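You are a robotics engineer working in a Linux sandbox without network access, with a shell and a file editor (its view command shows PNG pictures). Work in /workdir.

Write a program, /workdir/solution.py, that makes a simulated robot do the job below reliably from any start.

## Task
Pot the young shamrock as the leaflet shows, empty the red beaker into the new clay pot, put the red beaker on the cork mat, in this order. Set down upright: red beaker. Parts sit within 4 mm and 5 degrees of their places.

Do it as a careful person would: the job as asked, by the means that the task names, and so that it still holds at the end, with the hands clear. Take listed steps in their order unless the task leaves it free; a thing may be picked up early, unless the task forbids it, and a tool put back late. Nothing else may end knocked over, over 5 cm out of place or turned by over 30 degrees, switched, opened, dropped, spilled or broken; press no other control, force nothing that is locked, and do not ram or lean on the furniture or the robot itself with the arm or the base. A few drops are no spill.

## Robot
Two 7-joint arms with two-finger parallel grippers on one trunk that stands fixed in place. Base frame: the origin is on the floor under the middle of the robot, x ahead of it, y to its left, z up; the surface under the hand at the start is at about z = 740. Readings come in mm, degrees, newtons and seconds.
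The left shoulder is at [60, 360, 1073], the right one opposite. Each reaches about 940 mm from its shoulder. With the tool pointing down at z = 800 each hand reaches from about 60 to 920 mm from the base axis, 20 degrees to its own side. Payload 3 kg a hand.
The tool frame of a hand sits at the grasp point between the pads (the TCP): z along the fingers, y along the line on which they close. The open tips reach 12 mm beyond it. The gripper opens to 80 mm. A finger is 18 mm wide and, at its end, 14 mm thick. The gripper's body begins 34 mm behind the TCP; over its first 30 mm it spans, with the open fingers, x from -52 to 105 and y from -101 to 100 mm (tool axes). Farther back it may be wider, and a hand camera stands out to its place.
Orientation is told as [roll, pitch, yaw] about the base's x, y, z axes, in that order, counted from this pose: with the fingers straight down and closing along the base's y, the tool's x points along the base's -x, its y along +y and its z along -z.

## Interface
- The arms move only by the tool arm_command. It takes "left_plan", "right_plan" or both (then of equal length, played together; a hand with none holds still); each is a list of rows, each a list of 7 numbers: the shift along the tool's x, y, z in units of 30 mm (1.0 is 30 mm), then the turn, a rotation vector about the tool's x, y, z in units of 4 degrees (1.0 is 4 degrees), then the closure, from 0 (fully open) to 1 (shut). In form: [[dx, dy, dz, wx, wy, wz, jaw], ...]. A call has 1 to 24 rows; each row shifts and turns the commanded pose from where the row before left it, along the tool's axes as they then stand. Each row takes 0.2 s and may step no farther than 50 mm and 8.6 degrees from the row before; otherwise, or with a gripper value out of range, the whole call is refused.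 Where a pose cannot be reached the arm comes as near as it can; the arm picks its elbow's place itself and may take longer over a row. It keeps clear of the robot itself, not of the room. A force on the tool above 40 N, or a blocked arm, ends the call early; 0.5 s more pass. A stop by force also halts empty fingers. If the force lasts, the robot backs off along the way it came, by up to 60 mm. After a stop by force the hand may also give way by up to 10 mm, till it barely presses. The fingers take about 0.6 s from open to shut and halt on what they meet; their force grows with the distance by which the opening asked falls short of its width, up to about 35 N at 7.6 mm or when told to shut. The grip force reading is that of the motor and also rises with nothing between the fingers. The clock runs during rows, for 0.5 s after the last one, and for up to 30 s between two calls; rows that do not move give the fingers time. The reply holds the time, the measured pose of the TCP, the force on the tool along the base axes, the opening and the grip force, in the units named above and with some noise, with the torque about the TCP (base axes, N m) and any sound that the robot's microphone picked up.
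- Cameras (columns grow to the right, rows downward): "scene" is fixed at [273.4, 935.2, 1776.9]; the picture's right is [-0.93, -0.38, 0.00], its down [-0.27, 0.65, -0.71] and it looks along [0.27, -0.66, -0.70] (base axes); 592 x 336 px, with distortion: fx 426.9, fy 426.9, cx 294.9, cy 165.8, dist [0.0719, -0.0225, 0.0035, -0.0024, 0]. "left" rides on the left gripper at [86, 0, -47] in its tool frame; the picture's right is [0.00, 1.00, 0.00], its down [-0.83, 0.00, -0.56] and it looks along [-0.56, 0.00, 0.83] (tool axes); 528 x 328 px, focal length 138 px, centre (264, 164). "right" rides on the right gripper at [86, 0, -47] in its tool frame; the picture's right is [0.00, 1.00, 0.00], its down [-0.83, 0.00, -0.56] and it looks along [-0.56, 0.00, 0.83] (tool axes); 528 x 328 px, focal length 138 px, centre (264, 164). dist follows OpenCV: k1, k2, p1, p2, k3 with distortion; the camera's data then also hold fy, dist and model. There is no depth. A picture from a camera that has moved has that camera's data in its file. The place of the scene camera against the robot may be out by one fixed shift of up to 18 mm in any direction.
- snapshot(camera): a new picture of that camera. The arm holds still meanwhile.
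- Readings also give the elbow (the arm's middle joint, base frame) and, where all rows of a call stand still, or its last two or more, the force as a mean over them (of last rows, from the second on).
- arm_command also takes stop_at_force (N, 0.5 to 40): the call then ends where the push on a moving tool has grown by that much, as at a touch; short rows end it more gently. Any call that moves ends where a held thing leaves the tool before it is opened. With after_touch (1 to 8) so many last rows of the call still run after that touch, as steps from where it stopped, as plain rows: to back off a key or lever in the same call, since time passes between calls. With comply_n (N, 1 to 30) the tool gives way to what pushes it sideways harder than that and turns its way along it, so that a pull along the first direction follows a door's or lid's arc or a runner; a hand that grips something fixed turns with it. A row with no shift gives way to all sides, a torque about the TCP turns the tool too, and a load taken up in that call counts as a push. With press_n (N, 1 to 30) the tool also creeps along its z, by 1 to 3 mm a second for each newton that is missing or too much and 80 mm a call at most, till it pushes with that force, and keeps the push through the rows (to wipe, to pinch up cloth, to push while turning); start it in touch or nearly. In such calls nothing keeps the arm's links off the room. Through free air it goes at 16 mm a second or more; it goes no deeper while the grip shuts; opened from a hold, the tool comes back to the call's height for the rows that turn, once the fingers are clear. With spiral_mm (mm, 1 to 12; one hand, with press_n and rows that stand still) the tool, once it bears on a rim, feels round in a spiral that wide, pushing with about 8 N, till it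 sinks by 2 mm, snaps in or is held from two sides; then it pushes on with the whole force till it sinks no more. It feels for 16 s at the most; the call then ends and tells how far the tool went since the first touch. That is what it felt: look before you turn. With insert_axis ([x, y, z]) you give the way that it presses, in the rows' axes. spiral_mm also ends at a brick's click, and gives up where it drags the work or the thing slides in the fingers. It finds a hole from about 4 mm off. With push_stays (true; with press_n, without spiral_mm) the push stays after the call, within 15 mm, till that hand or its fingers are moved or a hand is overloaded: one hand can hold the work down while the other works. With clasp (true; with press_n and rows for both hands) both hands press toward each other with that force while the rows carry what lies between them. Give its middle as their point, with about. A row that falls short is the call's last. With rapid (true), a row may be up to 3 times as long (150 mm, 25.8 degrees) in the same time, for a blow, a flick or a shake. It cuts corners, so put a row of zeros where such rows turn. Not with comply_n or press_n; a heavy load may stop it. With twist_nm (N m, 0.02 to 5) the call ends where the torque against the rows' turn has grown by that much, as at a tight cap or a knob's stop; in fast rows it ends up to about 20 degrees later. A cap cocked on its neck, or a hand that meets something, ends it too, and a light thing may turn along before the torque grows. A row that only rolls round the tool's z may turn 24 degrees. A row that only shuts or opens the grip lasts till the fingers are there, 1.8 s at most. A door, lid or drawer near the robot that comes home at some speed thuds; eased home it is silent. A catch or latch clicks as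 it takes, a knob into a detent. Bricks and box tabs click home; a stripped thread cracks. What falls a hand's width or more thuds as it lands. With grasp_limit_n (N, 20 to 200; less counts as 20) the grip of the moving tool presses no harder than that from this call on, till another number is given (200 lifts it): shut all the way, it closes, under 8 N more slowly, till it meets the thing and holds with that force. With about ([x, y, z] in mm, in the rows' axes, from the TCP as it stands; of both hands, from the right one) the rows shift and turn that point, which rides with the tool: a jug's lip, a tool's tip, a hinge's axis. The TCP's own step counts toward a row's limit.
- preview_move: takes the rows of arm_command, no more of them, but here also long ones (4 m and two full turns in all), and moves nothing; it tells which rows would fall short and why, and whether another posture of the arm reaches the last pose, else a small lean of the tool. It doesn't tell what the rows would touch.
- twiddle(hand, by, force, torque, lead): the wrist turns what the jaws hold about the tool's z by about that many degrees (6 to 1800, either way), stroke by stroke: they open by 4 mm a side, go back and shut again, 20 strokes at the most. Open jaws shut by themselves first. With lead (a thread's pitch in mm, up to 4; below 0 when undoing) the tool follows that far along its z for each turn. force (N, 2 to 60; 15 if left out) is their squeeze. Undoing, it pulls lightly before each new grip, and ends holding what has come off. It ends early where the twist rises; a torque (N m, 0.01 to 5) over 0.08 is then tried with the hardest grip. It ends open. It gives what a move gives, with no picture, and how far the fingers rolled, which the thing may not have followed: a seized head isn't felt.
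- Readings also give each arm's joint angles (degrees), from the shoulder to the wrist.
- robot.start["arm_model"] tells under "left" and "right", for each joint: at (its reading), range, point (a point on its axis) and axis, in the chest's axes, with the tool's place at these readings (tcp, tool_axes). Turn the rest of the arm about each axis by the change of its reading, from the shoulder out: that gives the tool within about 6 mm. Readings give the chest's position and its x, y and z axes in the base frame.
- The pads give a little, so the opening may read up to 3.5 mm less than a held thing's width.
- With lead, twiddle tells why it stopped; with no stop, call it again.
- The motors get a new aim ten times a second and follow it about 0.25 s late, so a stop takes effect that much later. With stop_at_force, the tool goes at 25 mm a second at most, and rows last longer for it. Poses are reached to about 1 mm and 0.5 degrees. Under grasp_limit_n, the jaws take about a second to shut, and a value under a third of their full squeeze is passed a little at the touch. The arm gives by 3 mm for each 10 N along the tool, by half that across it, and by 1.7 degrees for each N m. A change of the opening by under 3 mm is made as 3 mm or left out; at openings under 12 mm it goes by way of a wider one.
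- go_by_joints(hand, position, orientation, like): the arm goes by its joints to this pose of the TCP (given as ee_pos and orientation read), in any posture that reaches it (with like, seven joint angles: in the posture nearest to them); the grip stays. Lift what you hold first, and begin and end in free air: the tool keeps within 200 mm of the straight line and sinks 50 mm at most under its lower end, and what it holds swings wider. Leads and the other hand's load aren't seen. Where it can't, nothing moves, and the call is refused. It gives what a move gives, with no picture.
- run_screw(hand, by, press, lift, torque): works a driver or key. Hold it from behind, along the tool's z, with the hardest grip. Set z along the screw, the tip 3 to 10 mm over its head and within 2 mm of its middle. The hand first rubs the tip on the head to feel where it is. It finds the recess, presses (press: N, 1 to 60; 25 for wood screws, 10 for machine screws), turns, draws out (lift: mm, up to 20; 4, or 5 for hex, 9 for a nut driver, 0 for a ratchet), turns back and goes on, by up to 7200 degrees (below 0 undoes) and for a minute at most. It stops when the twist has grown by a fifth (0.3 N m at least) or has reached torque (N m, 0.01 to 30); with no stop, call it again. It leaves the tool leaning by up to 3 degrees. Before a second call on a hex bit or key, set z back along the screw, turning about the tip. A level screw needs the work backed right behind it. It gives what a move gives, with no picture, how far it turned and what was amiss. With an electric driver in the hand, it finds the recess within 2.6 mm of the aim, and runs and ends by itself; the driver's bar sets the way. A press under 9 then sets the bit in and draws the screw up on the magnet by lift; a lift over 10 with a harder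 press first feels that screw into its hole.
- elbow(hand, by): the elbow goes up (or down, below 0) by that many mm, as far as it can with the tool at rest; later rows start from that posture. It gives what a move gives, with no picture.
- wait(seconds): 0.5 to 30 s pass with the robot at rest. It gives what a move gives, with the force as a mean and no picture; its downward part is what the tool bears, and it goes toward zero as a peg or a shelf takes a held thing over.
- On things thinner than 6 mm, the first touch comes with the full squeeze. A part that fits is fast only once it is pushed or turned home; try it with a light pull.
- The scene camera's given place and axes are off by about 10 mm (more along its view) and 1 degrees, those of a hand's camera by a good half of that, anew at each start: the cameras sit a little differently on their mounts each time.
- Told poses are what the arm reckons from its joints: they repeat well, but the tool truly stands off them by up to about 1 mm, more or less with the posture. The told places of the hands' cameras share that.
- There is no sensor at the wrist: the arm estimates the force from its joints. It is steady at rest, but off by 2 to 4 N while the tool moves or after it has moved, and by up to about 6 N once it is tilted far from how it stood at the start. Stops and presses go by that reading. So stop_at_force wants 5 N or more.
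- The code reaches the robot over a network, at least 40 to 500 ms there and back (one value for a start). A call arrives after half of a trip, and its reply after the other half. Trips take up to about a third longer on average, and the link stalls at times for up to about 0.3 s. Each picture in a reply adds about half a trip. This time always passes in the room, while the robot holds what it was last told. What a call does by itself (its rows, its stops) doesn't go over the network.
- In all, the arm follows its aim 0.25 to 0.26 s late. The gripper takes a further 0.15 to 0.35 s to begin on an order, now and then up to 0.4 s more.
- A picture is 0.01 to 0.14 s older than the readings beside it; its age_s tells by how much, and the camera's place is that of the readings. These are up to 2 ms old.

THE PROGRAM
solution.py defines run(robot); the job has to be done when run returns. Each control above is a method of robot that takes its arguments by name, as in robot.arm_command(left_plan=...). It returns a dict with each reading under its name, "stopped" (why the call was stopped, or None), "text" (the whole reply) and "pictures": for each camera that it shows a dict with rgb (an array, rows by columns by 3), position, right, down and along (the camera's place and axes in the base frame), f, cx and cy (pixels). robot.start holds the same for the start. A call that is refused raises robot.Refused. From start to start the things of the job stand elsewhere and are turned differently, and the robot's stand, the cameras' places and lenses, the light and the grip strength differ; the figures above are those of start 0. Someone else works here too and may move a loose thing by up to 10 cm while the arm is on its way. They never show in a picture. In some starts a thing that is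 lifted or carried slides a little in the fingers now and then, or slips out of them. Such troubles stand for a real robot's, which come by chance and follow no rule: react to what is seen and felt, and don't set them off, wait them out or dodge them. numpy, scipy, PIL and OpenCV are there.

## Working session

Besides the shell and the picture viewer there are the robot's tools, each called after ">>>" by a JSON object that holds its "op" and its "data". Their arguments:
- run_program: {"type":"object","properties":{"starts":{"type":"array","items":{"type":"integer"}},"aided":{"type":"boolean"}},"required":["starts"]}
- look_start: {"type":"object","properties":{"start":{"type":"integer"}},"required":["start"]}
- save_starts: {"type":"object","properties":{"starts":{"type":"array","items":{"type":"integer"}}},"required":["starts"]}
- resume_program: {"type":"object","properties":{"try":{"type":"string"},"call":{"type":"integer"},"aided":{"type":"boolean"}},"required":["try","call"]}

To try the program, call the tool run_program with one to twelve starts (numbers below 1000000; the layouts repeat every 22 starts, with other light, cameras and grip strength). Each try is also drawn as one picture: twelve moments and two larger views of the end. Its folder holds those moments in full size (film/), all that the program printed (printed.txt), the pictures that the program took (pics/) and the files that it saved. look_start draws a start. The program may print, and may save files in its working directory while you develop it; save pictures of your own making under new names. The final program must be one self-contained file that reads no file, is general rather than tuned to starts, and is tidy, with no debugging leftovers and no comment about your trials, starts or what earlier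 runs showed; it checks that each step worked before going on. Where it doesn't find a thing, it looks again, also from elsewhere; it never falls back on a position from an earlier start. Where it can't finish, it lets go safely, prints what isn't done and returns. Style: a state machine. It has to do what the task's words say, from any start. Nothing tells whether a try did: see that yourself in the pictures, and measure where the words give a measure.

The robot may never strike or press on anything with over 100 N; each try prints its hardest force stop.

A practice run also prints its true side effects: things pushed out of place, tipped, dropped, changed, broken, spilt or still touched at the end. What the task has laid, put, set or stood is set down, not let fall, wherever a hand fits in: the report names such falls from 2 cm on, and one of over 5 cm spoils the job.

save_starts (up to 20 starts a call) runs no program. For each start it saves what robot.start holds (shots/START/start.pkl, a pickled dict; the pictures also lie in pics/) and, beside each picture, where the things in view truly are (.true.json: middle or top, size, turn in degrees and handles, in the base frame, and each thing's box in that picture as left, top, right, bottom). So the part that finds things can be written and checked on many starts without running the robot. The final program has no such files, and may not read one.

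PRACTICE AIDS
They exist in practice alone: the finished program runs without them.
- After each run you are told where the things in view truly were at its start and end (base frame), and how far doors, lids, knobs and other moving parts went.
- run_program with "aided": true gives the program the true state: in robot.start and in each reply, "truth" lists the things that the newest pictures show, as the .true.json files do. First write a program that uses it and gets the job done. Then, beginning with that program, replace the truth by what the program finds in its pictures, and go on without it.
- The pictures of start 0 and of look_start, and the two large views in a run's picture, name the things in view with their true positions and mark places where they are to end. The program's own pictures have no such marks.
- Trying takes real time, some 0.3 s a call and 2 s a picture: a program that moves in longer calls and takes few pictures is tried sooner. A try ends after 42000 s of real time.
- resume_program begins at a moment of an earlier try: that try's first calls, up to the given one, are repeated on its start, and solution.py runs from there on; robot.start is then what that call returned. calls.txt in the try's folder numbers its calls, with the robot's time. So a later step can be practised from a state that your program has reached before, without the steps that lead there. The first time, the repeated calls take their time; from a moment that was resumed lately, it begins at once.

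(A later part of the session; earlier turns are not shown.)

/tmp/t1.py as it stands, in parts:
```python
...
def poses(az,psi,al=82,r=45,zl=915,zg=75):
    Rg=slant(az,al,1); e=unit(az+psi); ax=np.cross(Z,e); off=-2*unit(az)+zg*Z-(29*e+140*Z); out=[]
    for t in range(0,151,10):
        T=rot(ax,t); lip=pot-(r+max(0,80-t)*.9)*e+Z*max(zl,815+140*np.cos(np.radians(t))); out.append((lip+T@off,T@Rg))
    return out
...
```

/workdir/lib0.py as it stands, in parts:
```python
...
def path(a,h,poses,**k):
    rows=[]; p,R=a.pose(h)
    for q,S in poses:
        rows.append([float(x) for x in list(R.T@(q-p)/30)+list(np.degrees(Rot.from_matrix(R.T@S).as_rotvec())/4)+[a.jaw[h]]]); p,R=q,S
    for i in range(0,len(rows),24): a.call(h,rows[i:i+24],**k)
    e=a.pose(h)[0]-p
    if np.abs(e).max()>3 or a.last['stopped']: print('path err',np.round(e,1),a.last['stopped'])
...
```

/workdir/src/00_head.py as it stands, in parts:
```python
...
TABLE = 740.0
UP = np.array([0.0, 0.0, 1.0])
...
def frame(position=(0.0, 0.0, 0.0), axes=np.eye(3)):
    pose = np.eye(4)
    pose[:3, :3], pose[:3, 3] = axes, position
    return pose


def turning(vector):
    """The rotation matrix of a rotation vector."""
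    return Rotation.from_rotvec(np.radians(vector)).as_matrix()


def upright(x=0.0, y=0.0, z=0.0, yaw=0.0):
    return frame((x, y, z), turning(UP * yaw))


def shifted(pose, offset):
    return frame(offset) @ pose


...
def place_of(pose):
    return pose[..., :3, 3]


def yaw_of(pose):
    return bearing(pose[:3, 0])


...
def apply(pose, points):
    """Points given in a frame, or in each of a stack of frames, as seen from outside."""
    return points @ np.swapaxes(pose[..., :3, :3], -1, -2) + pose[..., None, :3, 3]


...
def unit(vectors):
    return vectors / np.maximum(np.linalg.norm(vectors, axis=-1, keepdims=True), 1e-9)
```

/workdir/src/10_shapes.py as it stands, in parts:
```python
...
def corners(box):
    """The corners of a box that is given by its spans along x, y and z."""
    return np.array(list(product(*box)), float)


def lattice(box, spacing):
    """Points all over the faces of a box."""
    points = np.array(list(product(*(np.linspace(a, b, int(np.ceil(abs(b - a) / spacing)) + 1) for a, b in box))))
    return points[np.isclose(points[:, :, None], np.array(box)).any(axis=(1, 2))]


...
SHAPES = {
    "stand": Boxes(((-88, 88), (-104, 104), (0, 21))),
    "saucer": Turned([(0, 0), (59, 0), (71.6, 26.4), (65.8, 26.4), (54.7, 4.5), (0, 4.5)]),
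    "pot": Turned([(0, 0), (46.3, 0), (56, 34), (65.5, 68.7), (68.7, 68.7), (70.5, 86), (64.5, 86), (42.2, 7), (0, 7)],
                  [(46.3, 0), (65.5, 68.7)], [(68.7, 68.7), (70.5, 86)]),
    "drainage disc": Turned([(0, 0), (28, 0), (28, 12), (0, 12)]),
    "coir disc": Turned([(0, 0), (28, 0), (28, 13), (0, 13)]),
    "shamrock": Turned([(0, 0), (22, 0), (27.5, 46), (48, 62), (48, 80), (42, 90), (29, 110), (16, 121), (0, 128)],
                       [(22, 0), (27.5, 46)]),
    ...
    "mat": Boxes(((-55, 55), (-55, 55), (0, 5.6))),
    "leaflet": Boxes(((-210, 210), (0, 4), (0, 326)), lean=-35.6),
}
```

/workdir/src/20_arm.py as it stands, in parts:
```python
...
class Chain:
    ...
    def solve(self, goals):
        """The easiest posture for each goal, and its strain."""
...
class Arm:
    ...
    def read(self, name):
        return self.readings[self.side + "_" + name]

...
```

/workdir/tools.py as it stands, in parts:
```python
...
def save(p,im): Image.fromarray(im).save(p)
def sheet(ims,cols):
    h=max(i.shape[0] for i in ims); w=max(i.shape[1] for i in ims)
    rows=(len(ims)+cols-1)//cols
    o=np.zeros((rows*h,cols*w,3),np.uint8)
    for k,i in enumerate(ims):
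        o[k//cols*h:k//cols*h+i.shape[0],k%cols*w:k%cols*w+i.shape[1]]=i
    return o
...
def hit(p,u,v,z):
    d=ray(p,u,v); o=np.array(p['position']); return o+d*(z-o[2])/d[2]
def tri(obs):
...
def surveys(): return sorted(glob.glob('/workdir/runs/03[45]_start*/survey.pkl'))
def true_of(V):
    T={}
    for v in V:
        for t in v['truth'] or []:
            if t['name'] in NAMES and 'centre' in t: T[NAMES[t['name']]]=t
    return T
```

View /workdir/tmp/a.png

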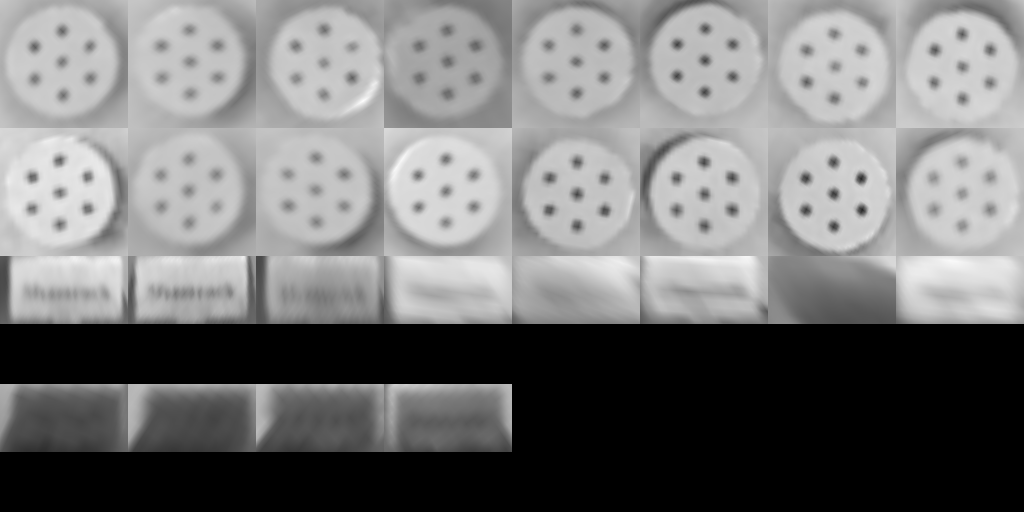

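```bash
cd /workdir
python3 - <<'E'
s=open('src/10_shapes.py').read()
s=s.replace('(59, 0), (71.6, 26.4)','(63.6, 0), (71.6, 26.4)')
s+='''SLOT = np.array([0.0, -87.5, 21.0])
RECESS = np.array([0.0, 16.0, 0.0])
SEATS = {name: frame(RECESS + UP * height) for name, height in
         {"saucer": 6.0, "pot": 11.5, "drainage disc": 19.0, "coir disc": 31.0, "shamrock": 44.0}.items()}
SEATS["label"] = frame(SLOT - UP * 14)

# The gripper in its tool frame: housing, connector, camera and the camera's stalk.
PALM = [((-20, 20), (-100, 100), (-60, -34)), ((-28, 28), (-102, 102), (-108, -60)), ((-52, -28), (-16, 16), (-80, -44)),
        ((72, 114), (-16, 16), (-82, -50)), ((28, 72), (-5, 5), (-98, -72))]
PALM_POINTS = np.vstack([lattice(box, 9 if box[2][1] > -55 else 16) for box in PALM])


def fingers(opening):
    """The boxes of both fingers in the tool frame."""
    sections = ((9, 14, (0, 12)), (10, 17, (-8, 0)), (10.5, 22, (-17, -8)), (10.5, 25, (-34, -17)))
    return [((-width, width), sorted((side * opening / 2, side * (opening / 2 + thickness))), span)
            for side in (1, -1) for width, thickness, span in sections]


def finger_points(opening):
    return np.vstack([lattice(box, 7) for box in fingers(opening)])


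class World(dict):
    """The poses of the things, by name."""

    def without(self, *names):
        return World({name: pose for name, pose in self.items() if name not in names})

    def moved(self, name, pose):
        return World({**self, name: pose})

    def distance(self, points, limit=60.0, table=True):
        """How far the points are from the nearest thing or the table, up to a limit."""
        flat = points.reshape(-1, 3)
        nearest = np.minimum(flat[:, 2] - TABLE, limit) if table else np.full(len(flat), limit)
        for name, pose in self.items():
            shape = SHAPES[name]
            offset, span = flat - place_of(pose), shape.radius + limit + shape.height * np.hypot(*pose[:2, 2])
            near = (offset[:, 0] ** 2 + offset[:, 1] ** 2 < span ** 2) & (offset[:, 2] < shape.height + span)
            nearest[near] = np.minimum(nearest[near], shape.distance(offset[near] @ pose[:3, :3]))
        return nearest.reshape(points.shape[:-1])

    def clearance(self, poses, points, limit=25.0, table=True):
        """For each pose, the gap that is left round the points that ride with it."""
        return np.concatenate([self.distance(apply(poses[k:k + 200], points), limit, table).min(axis=1)
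                               for k in range(0, len(poses), 200)])


'''
open('src/10_shapes.py','w').write(s)
E
cat > src/30_eyes.py <<'E'
# ------------------------------------------------------------------------------------------------------ vision

# Spans of hue, saturation and brightness, all from logarithms of the colour against that of the table top.
ANY = (-999.0, 999.0)
COLOURS = {
    "stand": ((20, 42), (0.17, 0.45), (-2.2, -0.35)),
    "saucer": ((174, 200), (0.17, 9.0), ANY),
    "pot": ((22, 37), (0.41, 9.0), ANY),
    "drainage disc": ((28, 80), (0.027, 0.13), (-1.3, 9.0)),
    "coir disc": ((39, 52), (0.42, 0.85), ANY),
    "shamrock": (ANY, (-1.0, 0.25), (-9.0, -0.7)),
    "leaves": ((108, 150), (0.2, 9.0), ANY),
    "label": ((71, 92), (0.45, 9.0), ANY),
    "block": ((38, 57), (0.18, 0.46), (-2.0, -0.38)),
    "beaker": ((0, 19), (0.36, 9.0), ANY),
    "mat": ((50, 63), (0.29, 0.5), (-0.8, 0.3)),
    "leaflet": (ANY, (-1.0, 0.3), (-0.3, 9.0)),
}

# How each thing is searched for: the colour and height of slices through it, and the turns to try.
SEARCHES = {
    "saucer": ([("saucer", 25)], [0]),
    "pot": ([("pot", 10), ("pot", 45), ("pot", 84)], [0]),
    "beaker": ([("beaker", 10), ("beaker", 70), ("beaker", 135)], [0]),
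    "stand": ([("stand", 20)], range(0, 180, 5)),
    "mat": ([("mat", 5)], range(0, 90, 5)),
    "shamrock": ([("shamrock", 8), ("leaves", 80), ("leaves", 100)], [0]),
    "label": ([("label", 22), ("label", 40)], range(-180, 0, 8)),
    "leaflet": ([("leaflet", 110), ("leaflet", 170), ("leaflet", 230)], range(-114, -65, 3)),
    "coir disc": ([("coir disc", 12)], [0]),
    "drainage disc": ([("drainage disc", 11)], [0]),
}
TABLE_REGION = ((500.0, 1130.0), (-660.0, 660.0))

# How far a fit may shift and turn a pose along and about its own axes.
RESTING = (20.0, 20.0, 0.0, 0.0, 0.0, 10.0)
MOUNTED = (4.0, 4.0, 8.0, 0.6, 0.6, 0.6)

Fit = namedtuple("Fit", "pose support count")


class Camera:
    """What has been learnt about a hand camera: its true seat on the mount, and the colour it gives the table."""

    def __init__(self):
        self.mount, self.white = np.eye(4), None


class View:
    """One picture of a hand camera."""

    def __init__(self, picture, camera, tool, opening):
        self.rgb, self.camera, self.tool, self.opening = picture["rgb"].astype(np.float32), camera, tool, opening
        self.told = frame(picture["position"], np.column_stack([picture[k] for k in ("right", "down", "along")]))
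        self.focal, self.centre = picture["f"], np.array([picture["cx"], picture["cy"]]) - 0.5
        self.maps = {}

    @property
    def eye(self):
        return place_of(self.told @ self.camera.mount)

    def project(self, points, mount=None):
        """The pixels of points; those behind the camera land far outside of the picture."""
        pose = self.told @ (self.camera.mount if mount is None else mount)
        local = (points - place_of(pose)) @ pose[:3, :3]
        return np.clip(local[..., :2] / np.maximum(local[..., 2:], 1e-3) * self.focal + self.centre, -2e4, 2e4)

    def likeness(self, colour):
        """How much each pixel looks like a colour, from 0 to 1."""
        if colour not in self.maps:
            rgb = cv2.GaussianBlur(self.rgb, (0, 0), 1.2 if colour == "drainage disc" else 0.6) / self.camera.white
            red, green, blue = np.moveaxis(np.log(rgb + 0.02), -1, 0)
            hue = (np.degrees(np.arctan2(green - blue, red - green)) + 90) % 360 - 90
            features = hue, np.hypot(green - blue, red - green), np.log(rgb.mean(axis=-1) + 0.02)
            result = np.ones_like(hue)
            for feature, (low, high), soft in zip(features, COLOURS[colour], (5.0, 0.008 + 0.12 * features[1], 0.2)):
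                result *= np.clip(0.5 + np.minimum(feature - low, high - feature) / soft, 0.0, 1.0)
            self.maps[colour] = result.astype(np.float32)
        return self.maps[colour]

    def unhidden(self, margin):
        """1 where the own gripper, grown by a margin, leaves the picture free."""
        mask = np.ones(self.rgb.shape[:2], np.float32)
        for box in fingers(self.opening) + [((-20, 20), (-100, 100), (-40, -34))]:
            pixels = self.project(apply(self.tool, corners(np.array(box) + (-margin, margin))))
            cv2.fillConvexPoly(mask, cv2.convexHull(np.rint(pixels).astype(np.int32)), 0.0)
        return mask

    @staticmethod
    def sample(image, pixels):
        return map_coordinates(image, [pixels[..., 1], pixels[..., 0]], order=1)

    def outline(self, name, pose, world):
        """Points of a thing on its outline, as far as nothing hides them, with their pixels and outward normals."""
        parts, polygons = [], []
        for hull in SHAPES[name].hulls:
            pixels = self.project(apply(pose, hull)).astype(np.float32)
            loop = cv2.convexHull(pixels, returnPoints=False)[:, 0]
            loop = np.append(loop, loop[0])
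            shares = np.linspace(0, 1, 16, endpoint=False)[:, None, None]
            points = (hull[loop[:-1]] * (1 - shares) + hull[loop[1:]] * shares).swapaxes(0, 1).reshape(-1, 3)
            steps = np.repeat(np.diff(pixels[loop], axis=0), len(shares), axis=0)
            walked = np.concatenate([[0.0], np.cumsum(np.linalg.norm(np.diff(self.project(apply(pose, points)),
                                                                               axis=0), axis=1).clip(0, 40))])
            marks = np.arange(0.5, walked[-1], max(1.5, walked[-1] / 200))
            points = np.column_stack([np.interp(marks, walked, axis) for axis in points.T])
            parts.append((points, unit(steps[np.searchsorted(walked, marks) - 1][:, ::-1] * (1, -1))))
            polygons.append(pixels[loop])
        points, normals = (np.vstack(column) for column in zip(*parts))
        placed = apply(pose, points)
        pixels = self.project(placed)
        free = self.sample(cv2.erode(self.unhidden(1.5), np.ones((3, 3)), borderValue=0), pixels + 3 * normals) > 0.99
        free &= self.sample(self.unhidden(1.5), pixels - 3 * normals) > 0.99
        for polygon in polygons if len(polygons) > 1 else []:
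            free &= np.array([cv2.pointPolygonTest(polygon, tuple(p), False) < 0 for p in pixels + normals], bool)
        lengths = np.minimum(np.arange(3.0, 240.0, 3.0), np.linalg.norm(self.eye - placed[free], axis=1)[:, None])
        rays = placed[free][:, None] + unit(self.eye - placed[free])[:, None] * lengths[..., None]
        free[free] = world.without(name).distance(rays, 2.0, table=False).min(axis=1, initial=2.0) > 0.5
        return points[free], pixels[free], normals[free]

    def edges(self, colour, pixels, normals, reach):
        """How far along each normal the colour ends, and where such an edge was found."""
        steps = np.arange(-reach - 3, reach + 3.01, 0.25)
        line = pixels[:, None] + steps[:, None] * normals[:, None]
        rgb = np.stack([self.sample(self.rgb[..., c], line) for c in range(3)], axis=-1)
        like = np.cumsum(self.sample(self.likeness(colour), line), axis=1)
        contrast = np.linalg.norm(rgb[:, 15:-9] - rgb[:, 9:-15], axis=-1)
        ending = (like[:, 9:-15] - like[:, :-24] - like[:, 24:] + like[:, 15:-9]) / 9
        peak = np.zeros(contrast.shape, bool)
        peak[:, 1:-1] = (contrast[:, 1:-1] >= contrast[:, :-2]) & (contrast[:, 1:-1] >= contrast[:, 2:])
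        score = peak * (contrast > 4) * (ending > 0.2) * ending * np.sqrt(contrast)
        score *= 1 - 0.4 * (steps[12:-12] / reach) ** 2
        best = score.argmax(axis=1).clip(1, score.shape[1] - 2)
        before, top, after = (np.take_along_axis(contrast, best[:, None] + k, axis=1)[:, 0] for k in (-1, 0, 1))
        fraction = np.clip(0.5 * (before - after) / np.minimum(before - 2 * top + after, -1e-6), -1, 1)
        return steps[best + 12] + 0.25 * fraction, score.max(axis=1, initial=0.0) > 0


def grid_of(region, cell):
    return np.stack(np.meshgrid(*(np.arange(low, high, cell) for low, high in region), indexing="ij"), axis=-1)


def raised(grid, z):
    return np.concatenate([grid, np.full(grid.shape[:-1] + (1,), float(z))], axis=-1)


def learn_white(views):
    """The table top is the commonest pale colour at the table's height."""
    points = raised(grid_of(((540, 900), (-500, 500)), 8), TABLE).reshape(-1, 3)
    samples = []
    for view in views:
        pixels = view.project(points)
        pixels = pixels[view.sample(view.unhidden(12), pixels) > 0.99]
        samples.append(np.column_stack([view.sample(view.rgb[..., c], pixels) for c in range(3)]))
    samples = np.vstack(samples)
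    white = np.median(samples, axis=0)
    for _ in range(3):
        white = np.median(samples[np.ptp(np.log((samples + 2) / white), axis=1) < 0.08], axis=0)
    return white


def search(name, views, world, region=TABLE_REGION, base=TABLE, margin=2.0):
    """The free place where slices through a thing best match its colours in the views, and how well they do."""
    slices, yaws = SEARCHES[name]
    shape, cell = SHAPES[name], 8.0 if name == "leaflet" else 3.0
    grid = grid_of(region, cell)
    half = int(shape.radius / cell) + 8
    local = grid_of([(-half * cell, (half + 0.5) * cell)] * 2, cell)
    scores = np.zeros((len(yaws),) + grid.shape[:2], np.float32)
    for colour, height in slices:
        points = raised(grid, base + height)
        total, weight = np.zeros(grid.shape[:2], np.float32), np.zeros(grid.shape[:2], np.float32)
        for view in views:
            pixels = view.project(points).astype(np.float32)
            trust = cv2.remap(view.unhidden(margin), pixels, None, cv2.INTER_LINEAR)
            trust *= (300 / np.linalg.norm(points - view.eye, axis=-1)) ** 2
            total += trust * cv2.remap(view.likeness(colour), pixels, None, cv2.INTER_LINEAR)
            weight += trust
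        plan = total / (weight + 0.05)
        for score, yaw in zip(scores, yaws):
            solid = shape.distance(raised(local, height) @ turning(UP * yaw)) < cell * 0.6
            inside = cv2.fillConvexPoly(np.zeros(solid.shape, np.uint8), cv2.convexHull(
                cv2.findNonZero(solid.astype(np.uint8))), 1)
            gap = cv2.distanceTransform(1 - inside, cv2.DIST_L2, 3)
            around = (gap > 1.5) & (gap < 5)
            kernel = inside / inside.sum() - 0.7 * around / around.sum()
            score += cv2.filter2D(plan, -1, kernel.astype(np.float32), borderType=cv2.BORDER_CONSTANT) / len(slices)
    scores[:, world.without(name, "mat", "block").distance(raised(grid, base + 10), 30.0, table=False) < 8] = 0
    turn, row, column = np.unravel_index(scores.argmax(), scores.shape)
    return upright(*grid[row, column], base, yaws[turn]), float(scores.max())


def fit(views, world, freedom, reaches=(10, 6, 3, 2, 1.5), cameras=()):
    """Fit the outlines of some things, and the mounts of some cameras, to the edges in the views."""
    starts = {**{name: world[name] for name in freedom}, **{camera: camera.mount for camera in cameras}}
    spreads = {**freedom, **{camera: MOUNTED for camera in cameras}}
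    unknowns = [(key, axis) for key in starts for axis in range(6) if spreads[key][axis]]
    values = np.zeros(len(unknowns))

    def pose_at(key, values):
        change = np.zeros(6)
        for (owner, axis), value in zip(unknowns, values):
            if owner == key:
                change[axis] = value * spreads[key][axis]
        pivot = UP * SHAPES[key].height if key in freedom else 0 * UP
        return starts[key] @ frame(change[:3] + pivot, turning(change[3:])) @ frame(-pivot)

    def misses(group, values):
        view, name, points, targets, normals = group
        mount = pose_at(view.camera, values) if view.camera in cameras else None
        return np.sum((view.project(apply(pose_at(name, values), points), mount) - targets) * normals, axis=1)

    for reach in reaches:
        groups, counts = [], dict.fromkeys(freedom, 0)
        for view, name in product(views, freedom):
            points, pixels, normals = view.outline(name, pose_at(name, values), world)
            offsets, found = view.edges(name, pixels, normals, reach)
            counts[name] += len(points)
            groups.append((view, name, points[found], (pixels + offsets[:, None] * normals)[found], normals[found]))
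        errors = np.concatenate([misses(group, values) for group in groups])
        slopes = np.column_stack([np.concatenate([
            (misses(group, values + 0.01 * nudge) - misses(group, values)) / 0.01
            if key in (group[1], group[0].camera) else np.zeros(len(group[2])) for group in groups])
            for (key, _), nudge in zip(unknowns, np.eye(len(unknowns)))])
        step = np.zeros(len(unknowns))
        for scale in reach * np.array([1.0, 0.5, 0.3, 0.2, 0.2]):
            weighted = slopes.T / (1 + ((errors + slopes @ step) / scale) ** 2)
            step = -np.linalg.solve(weighted @ slopes + 2 * np.eye(len(step)), weighted @ errors + 2 * values)
        values += step
        for camera in cameras:
            camera.mount = pose_at(camera, values)
    close = dict.fromkeys(freedom, 0)
    for group in groups:
        close[group[1]] += int(np.sum(np.abs(misses(group, values)) < 0.9))
    return {name: Fit(pose_at(name, values), close[name] / max(counts[name], 1), close[name]) for name in freedom}


def darkness(views, world, point):
    """How dark a point looks in the views that show it, against the table; None if none does."""
    levels = [view.sample(view.rgb[..., 1], view.project(point[None]))[0] / view.camera.white[1] for view in views
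              if view.sample(view.unhidden(2), view.project(point[None]))[0] > 0.99
              and world.distance(np.linspace(point, view.eye, 80)[2:], table=False).min() > 0]
    return 1 - np.median(levels) if levels else None


E
cat > /tmp/v3.py <<'E'
for m in ('00_head','10_shapes','30_eyes'): exec(open(f'/workdir/src/{m}.py').read())
import sys,time; sys.path.insert(0,'/workdir')
from tools import *
KEY={'drain':'drainage disc','coir':'coir disc','plant':'shamrock'}
def true_poses(T):
    W=World()
    for k,t in T.items():
        P=upright(t['centre'][0],t['centre'][1],t['foot_top_z'][0],t['yaw'])
        if k=='leaflet': P=P@frame((0,-96.5,0))
        W[KEY.get(k,k)]=P
    return W
def err(k,P,T):
    d=place_of(P)-place_of(T[k]); per={'stand':180,'mat':90,'label':360,'leaflet':360,'block':180}.get(k)
    return '%.1f,%.1f'%tuple(d[:2])+(',%.1f'%((yaw_of(P)-yaw_of(T[k])+per/2)%per-per/2) if per else '')
def load(f):
    V=pickle.load(open(f,'rb')); cams={'left':Camera(),'right':Camera()}
    views=[View(v['pic'],cams[v['side']],v['pose'],v['opening']) for v in V]
    for c in cams.values(): c.white=learn_white([v for v in views if v.camera is c])
    return views,cams,true_poses(true_of(V))
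if __name__=='__main__':
  for f in surveys():
    views,cams,T=load(f); W=World(); t0=time.time(); s=f[18:-11]+' '; big=['saucer','pot','beaker','stand','mat']; sc={}
    for k in big: W[k],sc[k]=search(k,views,W,margin=12)
    F=fit(views,W,{k:RESTING for k in big},(8,6,4,3,2,1.5),tuple(cams.values()))
    for k in big: W[k]=F[k].pose
    t1=time.time()
    for k in SEARCHES:
        if k in big: continue
        W[k],sc[k]=search(k,views,W)
        if k=='label': W[k]=shifted(W[k],UP*7)
        F.update(fit(views,W,{k:RESTING},(5,3,2,1.5))); W[k]=F[k].pose
    print(s,'%.0f+%.0fs'%(t1-t0,time.time()-t1),' | '.join('%s %.2f/%.2f %s'%(k[:4],sc[k],F[k].support,err(k,W[k],T)) for k in W),flush=True)
E
export OMP_NUM_THREADS=1; time python3 /tmp/v3.py
```

```text
start1  2+2s sauc 0.84/0.90 -0.5,1.1 | pot 0.57/0.55 -0.7,0.8 | beak 0.59/0.76 0.7,0.2 | stan 0.79/0.93 0.2,1.5,0.1 | mat 0.81/0.92 1.1,0.3,0.0 | sham 0.61/0.61 0.3,0.6 | labe 0.77/0.81 -0.7,0.7,0.5 | leaf 0.40/0.37 -32.1,0.6,1.4 | coir 0.63/0.91 -0.5,1.2 | drai 0.60/0.57 -2.0,1.0
start8  2+2s sauc 0.79/0.91 1.0,-0.6 | pot 0.64/0.70 -0.5,-1.0 | beak 0.65/0.91 -0.2,-1.3 | stan 0.81/0.90 -0.9,-1.1,-0.1 | mat 0.73/0.76 -0.9,-1.5,-0.3 | sham 0.58/0.57 -0.3,-1.5 | labe 0.73/0.74 -0.9,-0.9,0.4 | leaf 0.41/0.31 -28.8,-1.4,0.5 | coir 0.67/0.98 -0.2,-1.8 | drai 0.85/0.87 -1.3,-0.9
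start110  2+2s sauc 0.88/0.94 0.0,0.6 | pot 0.58/0.61 -0.4,0.5 | beak 0.49/0.93 1.3,0.5 | stan 0.83/0.98 0.4,1.0,0.2 | mat 0.82/0.91 1.8,-0.5,0.1 | sham 0.60/0.50 0.6,-0.0 | labe 0.81/0.79 0.6,0.6,-0.5 | leaf 0.37/0.35 3.5,5.4,-0.1 | coir 0.73/0.88 -0.2,1.0 | drai 0.70/0.82 -0.8,1.2
start112  2+2s sauc 0.83/0.90 0.7,-0.3 | pot 0.59/0.74 0.3,-1.8 | beak 0.63/0.93 -0.4,-1.1 | stan 0.89/0.95 1.0,-1.1,-0.5 | mat 0.84/0.89 0.9,-0.9,-0.0 | sham 0.61/0.58 0.1,-1.1 | labe 0.79/0.78 -0.5,-1.0,0.1 | leaf 0.36/0.12 -49.4,-62.2,13.6 | coir 0.76/0.88 0.9,-0.5 | drai 0.90/0.84 0.8,-1.5
start115  2+2s sauc 0.87/0.92 -0.2,-0.5 | pot 0.62/0.78 0.0,-1.3 | beak 0.63/0.97 0.6,-1.5 | stan 0.83/0.98 0.8,-1.1,0.4 | mat 0.85/0.94 0.4,-1.8,0.4 | sham 0.56/0.26 -0.1,-1.3 | labe 0.81/0.85 0.6,-1.9,0.8 | leaf 0.37/0.14 -64.4,-4.7,6.4 | coir 0.65/0.88 0.4,-0.9 | drai 0.85/0.86 -0.2,-0.8
start116  2+2s sauc 0.88/0.91 -1.2,-1.0 | pot 0.58/0.64 -1.9,-0.1 | beak 0.62/0.89 -1.0,-1.5 | stan 0.82/0.97 -1.0,-0.7,-0.1 | mat 0.83/0.87 -0.3,-0.9,-0.5 | sham 0.53/0.51 -1.4,-1.0 | labe 0.79/0.75 -2.0,-0.7,-0.2 | leaf 0.31/0.17 -84.9,1.7,-1.0 | coir 0.70/0.91 -1.3,-0.9 | drai 0.87/0.76 -1.4,-1.7
start117  2+2s sauc 0.81/0.91 -0.1,0.7 | pot 0.65/0.74 -0.5,0.9 | beak 0.51/0.88 0.0,-0.3 | stan 0.84/0.97 0.8,0.9,0.3 | mat 0.85/0.91 1.3,-0.4,-0.0 | sham 0.59/0.62 0.4,0.9 | labe 0.77/0.83 0.4,-0.4,0.3 | leaf 0.37/0.18 -56.3,1.8,-6.5 | coir 0.77/0.92 0.0,0.6 | drai 0.90/0.93 -0.6,1.1
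start119  2+2s sauc 0.88/0.93 0.8,0.7 | pot 0.58/0.66 1.0,-0.2 | beak 0.62/0.94 0.8,-0.4 | stan 0.72/0.84 0.2,0.4,-0.3 | mat 0.80/0.91 1.0,0.3,-0.3 | sham 0.56/0.30 0.8,0.7 | labe 0.87/0.82 0.8,0.0,0.5 | leaf 0.33/0.12 -436.6,-365.6,-0.2 | coir 0.52/0.99 1.5,1.2 | drai 0.87/0.86 0.5,1.7
start120  3+2s sauc 0.79/0.89 -0.2,1.5 | pot 0.59/0.69 -0.1,2.3 | beak 0.53/0.60 -1.9,1.3 | stan 0.73/0.97 1.4,1.0,-0.4 | mat 0.77/0.85 0.5,-0.1,0.3 | sham 0.56/0.47 0.5,-1.8 | labe 0.80/0.81 0.3,0.7,-0.6 | leaf 0.36/0.10 -73.9,-68.5,21.0 | coir 0.53/0.94 -0.2,0.8 | drai 0.79/0.76 -0.4,1.6
start123  2+2s sauc 0.88/0.94 -1.1,0.8 | pot 0.60/0.64 -0.6,0.5 | beak 0.52/0.57 0.7,0.3 | stan 0.87/0.98 0.1,1.0,0.3 | mat 0.80/0.80 -0.5,-2.1,-0.3 | sham 0.54/0.43 -0.4,-0.8 | labe 0.83/0.80 -1.0,0.4,0.5 | leaf 0.37/0.06 -486.8,-195.7,-15.0 | coir 0.69/0.99 -1.2,1.7 | drai 0.87/0.85 -2.5,0.9
start127  3+2s sauc 0.83/0.92 -0.8,1.2 | pot 0.57/0.67 -1.2,1.1 | beak 0.52/0.68 -1.0,1.2 | stan 0.80/0.93 -0.2,1.2,0.0 | mat 0.74/0.93 1.6,0.3,0.7 | sham 0.59/0.48 0.4,1.0 | labe 0.74/0.77 0.0,-0.6,0.7 | leaf 0.38/0.09 -49.7,-6.9,-2.1 | coir 0.69/0.94 0.4,1.1 | drai 0.77/0.72 -2.3,0.7
start128  3+2s sauc 0.83/0.93 -0.6,-0.4 | pot 0.59/0.62 -1.1,-0.3 | beak 0.53/0.70 -0.8,-1.5 | stan 0.85/0.96 0.0,-1.3,0.2 | mat 0.67/0.58 -0.3,-0.8,0.4 | sham 0.49/0.29 -0.7,-0.4 | labe 0.76/0.81 -0.8,-0.7,0.2 | leaf 0.39/0.35 -29.3,-1.4,0.6 | coir 0.73/0.97 -0.8,-0.4 | drai 0.82/0.84 -1.4,-0.9
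real	0m51.291s
user	0m50.721s
sys	0m0.368s
```

```bash
cd /workdir; python3 - <<'E'
s=open('src/30_eyes.py').read()
s=s.replace('''            solid = shape.distance(raised(local, height) @ turning(UP * yaw)) < cell * 0.6
''','''            section = raised(local, height) @ turning(UP * yaw)
            solid = shape.distance(section) < cell * 0.6
''')
s=s.replace('''            kernel = inside / inside.sum() - 0.7 * around / around.sum()
''','''            if name == "leaflet":
                # Only the ends of a board tell it from what lies before and behind it.
                around &= np.abs(section[..., 0]) > 215
                inside[np.abs(section[..., 0]) < 165] = 0
            kernel = inside / inside.sum() - 0.7 * around / around.sum()
''')
s=s.replace('("leaflet", 110), ("leaflet", 170), ("leaflet", 230)','("leaflet", 130), ("leaflet", 180), ("leaflet", 230)')
s=s.replace('"pot": ((22, 37), (0.41, 9.0), ANY)','"pot": ((21, 37), (0.38, 9.0), ANY)')
open('src/30_eyes.py','w').write(s)
E
cat >> /tmp/v3.py <<'E'
def overlay(v,W,names,k=2):
    im=up(np.clip((v.rgb/255)**.75*255,0,255).astype(np.uint8),k).copy()
    for n in names:
        X,u,N=v.outline(n,W[n],W); s,ok=v.edges(n,u,N,1.5)
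        for p,o,t in zip(u,ok,s): cv2.circle(im,tuple(np.rint((p+.5)*k-.5).astype(int).tolist()),1 if k>2 else 0,(0,255,0) if o and abs(t)<.9 else (255,0,255),-1)
    return np.ascontiguousarray(im[::-1,::-1])
E
cat > /tmp/v4.py <<'E'
__name__='x'; exec(open('/tmp/v3.py').read())
C=pickle.load(open('/workdir/tmp/cal.pkl','rb'))
for f in surveys():
    views,cams,T=load(f); x,_=C[f]
    for i,c in enumerate(cams.values()): c.mount=frame(x[6*i:6*i+3],turning(x[6*i+3:6*i+6]))
    W=T.without('leaflet'); k='leaflet'; W[k],sc=search(k,views,W); e=err(k,W[k],T); F=fit(views,W,{k:RESTING},(6,4,3,2)); W[k]=F[k].pose
    print(round(sc,2),e,round(F[k].support,2),err(k,W[k],T))
save('/workdir/tmp/a.png',sheet([overlay(views[i],W,list(W)) for i in (1,4)],1))
E
export OMP_NUM_THREADS=1; time python3 /tmp/v4.py
```

```text
0.76 -29.9,3.6,2.0 0.36 -32.0,0.9,1.2
0.74 -33.6,2.9,0.0 0.28 -30.4,-0.9,0.3
0.75 -33.6,0.1,0.0 0.25 -34.3,-4.0,0.3
0.54 -38.4,6.4,-2.0 0.27 -46.4,0.2,0.7
0.59 -36.5,-5.3,2.0 0.29 -24.3,0.4,-1.3
0.8 -33.7,-3.3,2.0 0.31 -38.1,-0.0,-0.6
0.66 -34.0,-14.2,2.0 0.34 -27.1,-7.2,0.7
0.63 -2.7,-16.3,8.0 0.24 -19.6,-4.0,1.5
0.66 -19.7,-16.7,7.0 0.32 -4.9,1.7,2.9
0.69 -38.5,-0.7,1.0 0.31 -31.0,1.6,0.4
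0.56 -380.4,302.4,4.0 0.06 -380.6,300.7,4.3
0.75 -29.5,-0.7,1.0 0.32 -28.3,-0.6,0.3
real	0m6.387s
user	0m6.248s
sys	0m0.127s
```

View /workdir/tmp/a.png

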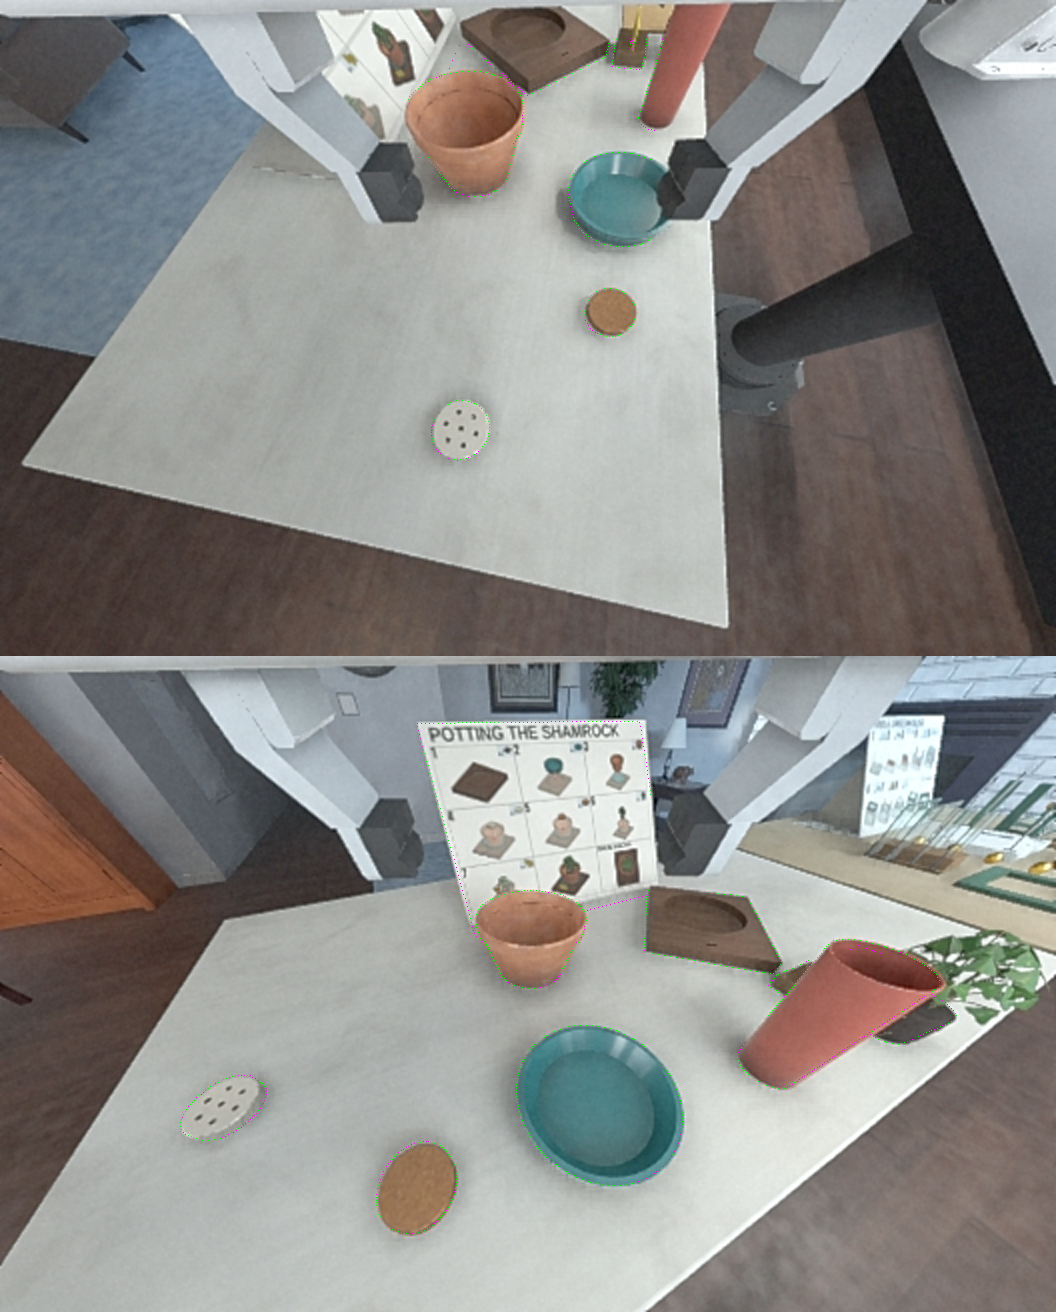

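```bash
cd /workdir; python3 - <<'E'
s=open('src/10_shapes.py').read()
s=s.replace('(0, 4), (0, 326)), lean=-35.6','(0, 4), (0, 297)), lean=-27.0')
open('src/10_shapes.py','w').write(s)
E
sed -i 's/search(k,views,W); e=/search(k,views,W,((840,1200),(-660,660))); e=/' /tmp/v4.py
export OMP_NUM_THREADS=1; time python3 /tmp/v4.py
```

```text
0.77 -1.9,3.6,-1.0 0.6 3.7,-0.6,0.6
0.73 -5.6,2.9,-3.0 0.48 3.3,-2.5,0.3
0.72 10.4,0.1,0.0 0.56 4.0,1.2,0.2
0.6 -50.4,6.4,4.0 0.21 -48.6,4.6,4.3
0.59 7.5,-5.3,2.0 0.64 4.5,-0.4,-0.1
0.77 2.3,-3.3,2.0 0.59 2.9,-0.7,0.3
0.67 2.0,1.8,-1.0 0.7 4.9,0.5,-0.2
0.63 -6.7,7.7,-4.0 0.46 4.7,-0.3,0.1
0.67 8.3,-8.7,4.0 0.57 4.4,2.4,-0.3
0.67 5.5,-0.7,1.0 0.58 4.1,1.7,0.4
0.64 -0.4,6.4,-2.0 0.62 3.9,1.2,0.2
0.71 6.5,-0.7,1.0 0.53 3.7,0.4,-0.3
real	0m5.958s
user	0m5.808s
sys	0m0.150s
```

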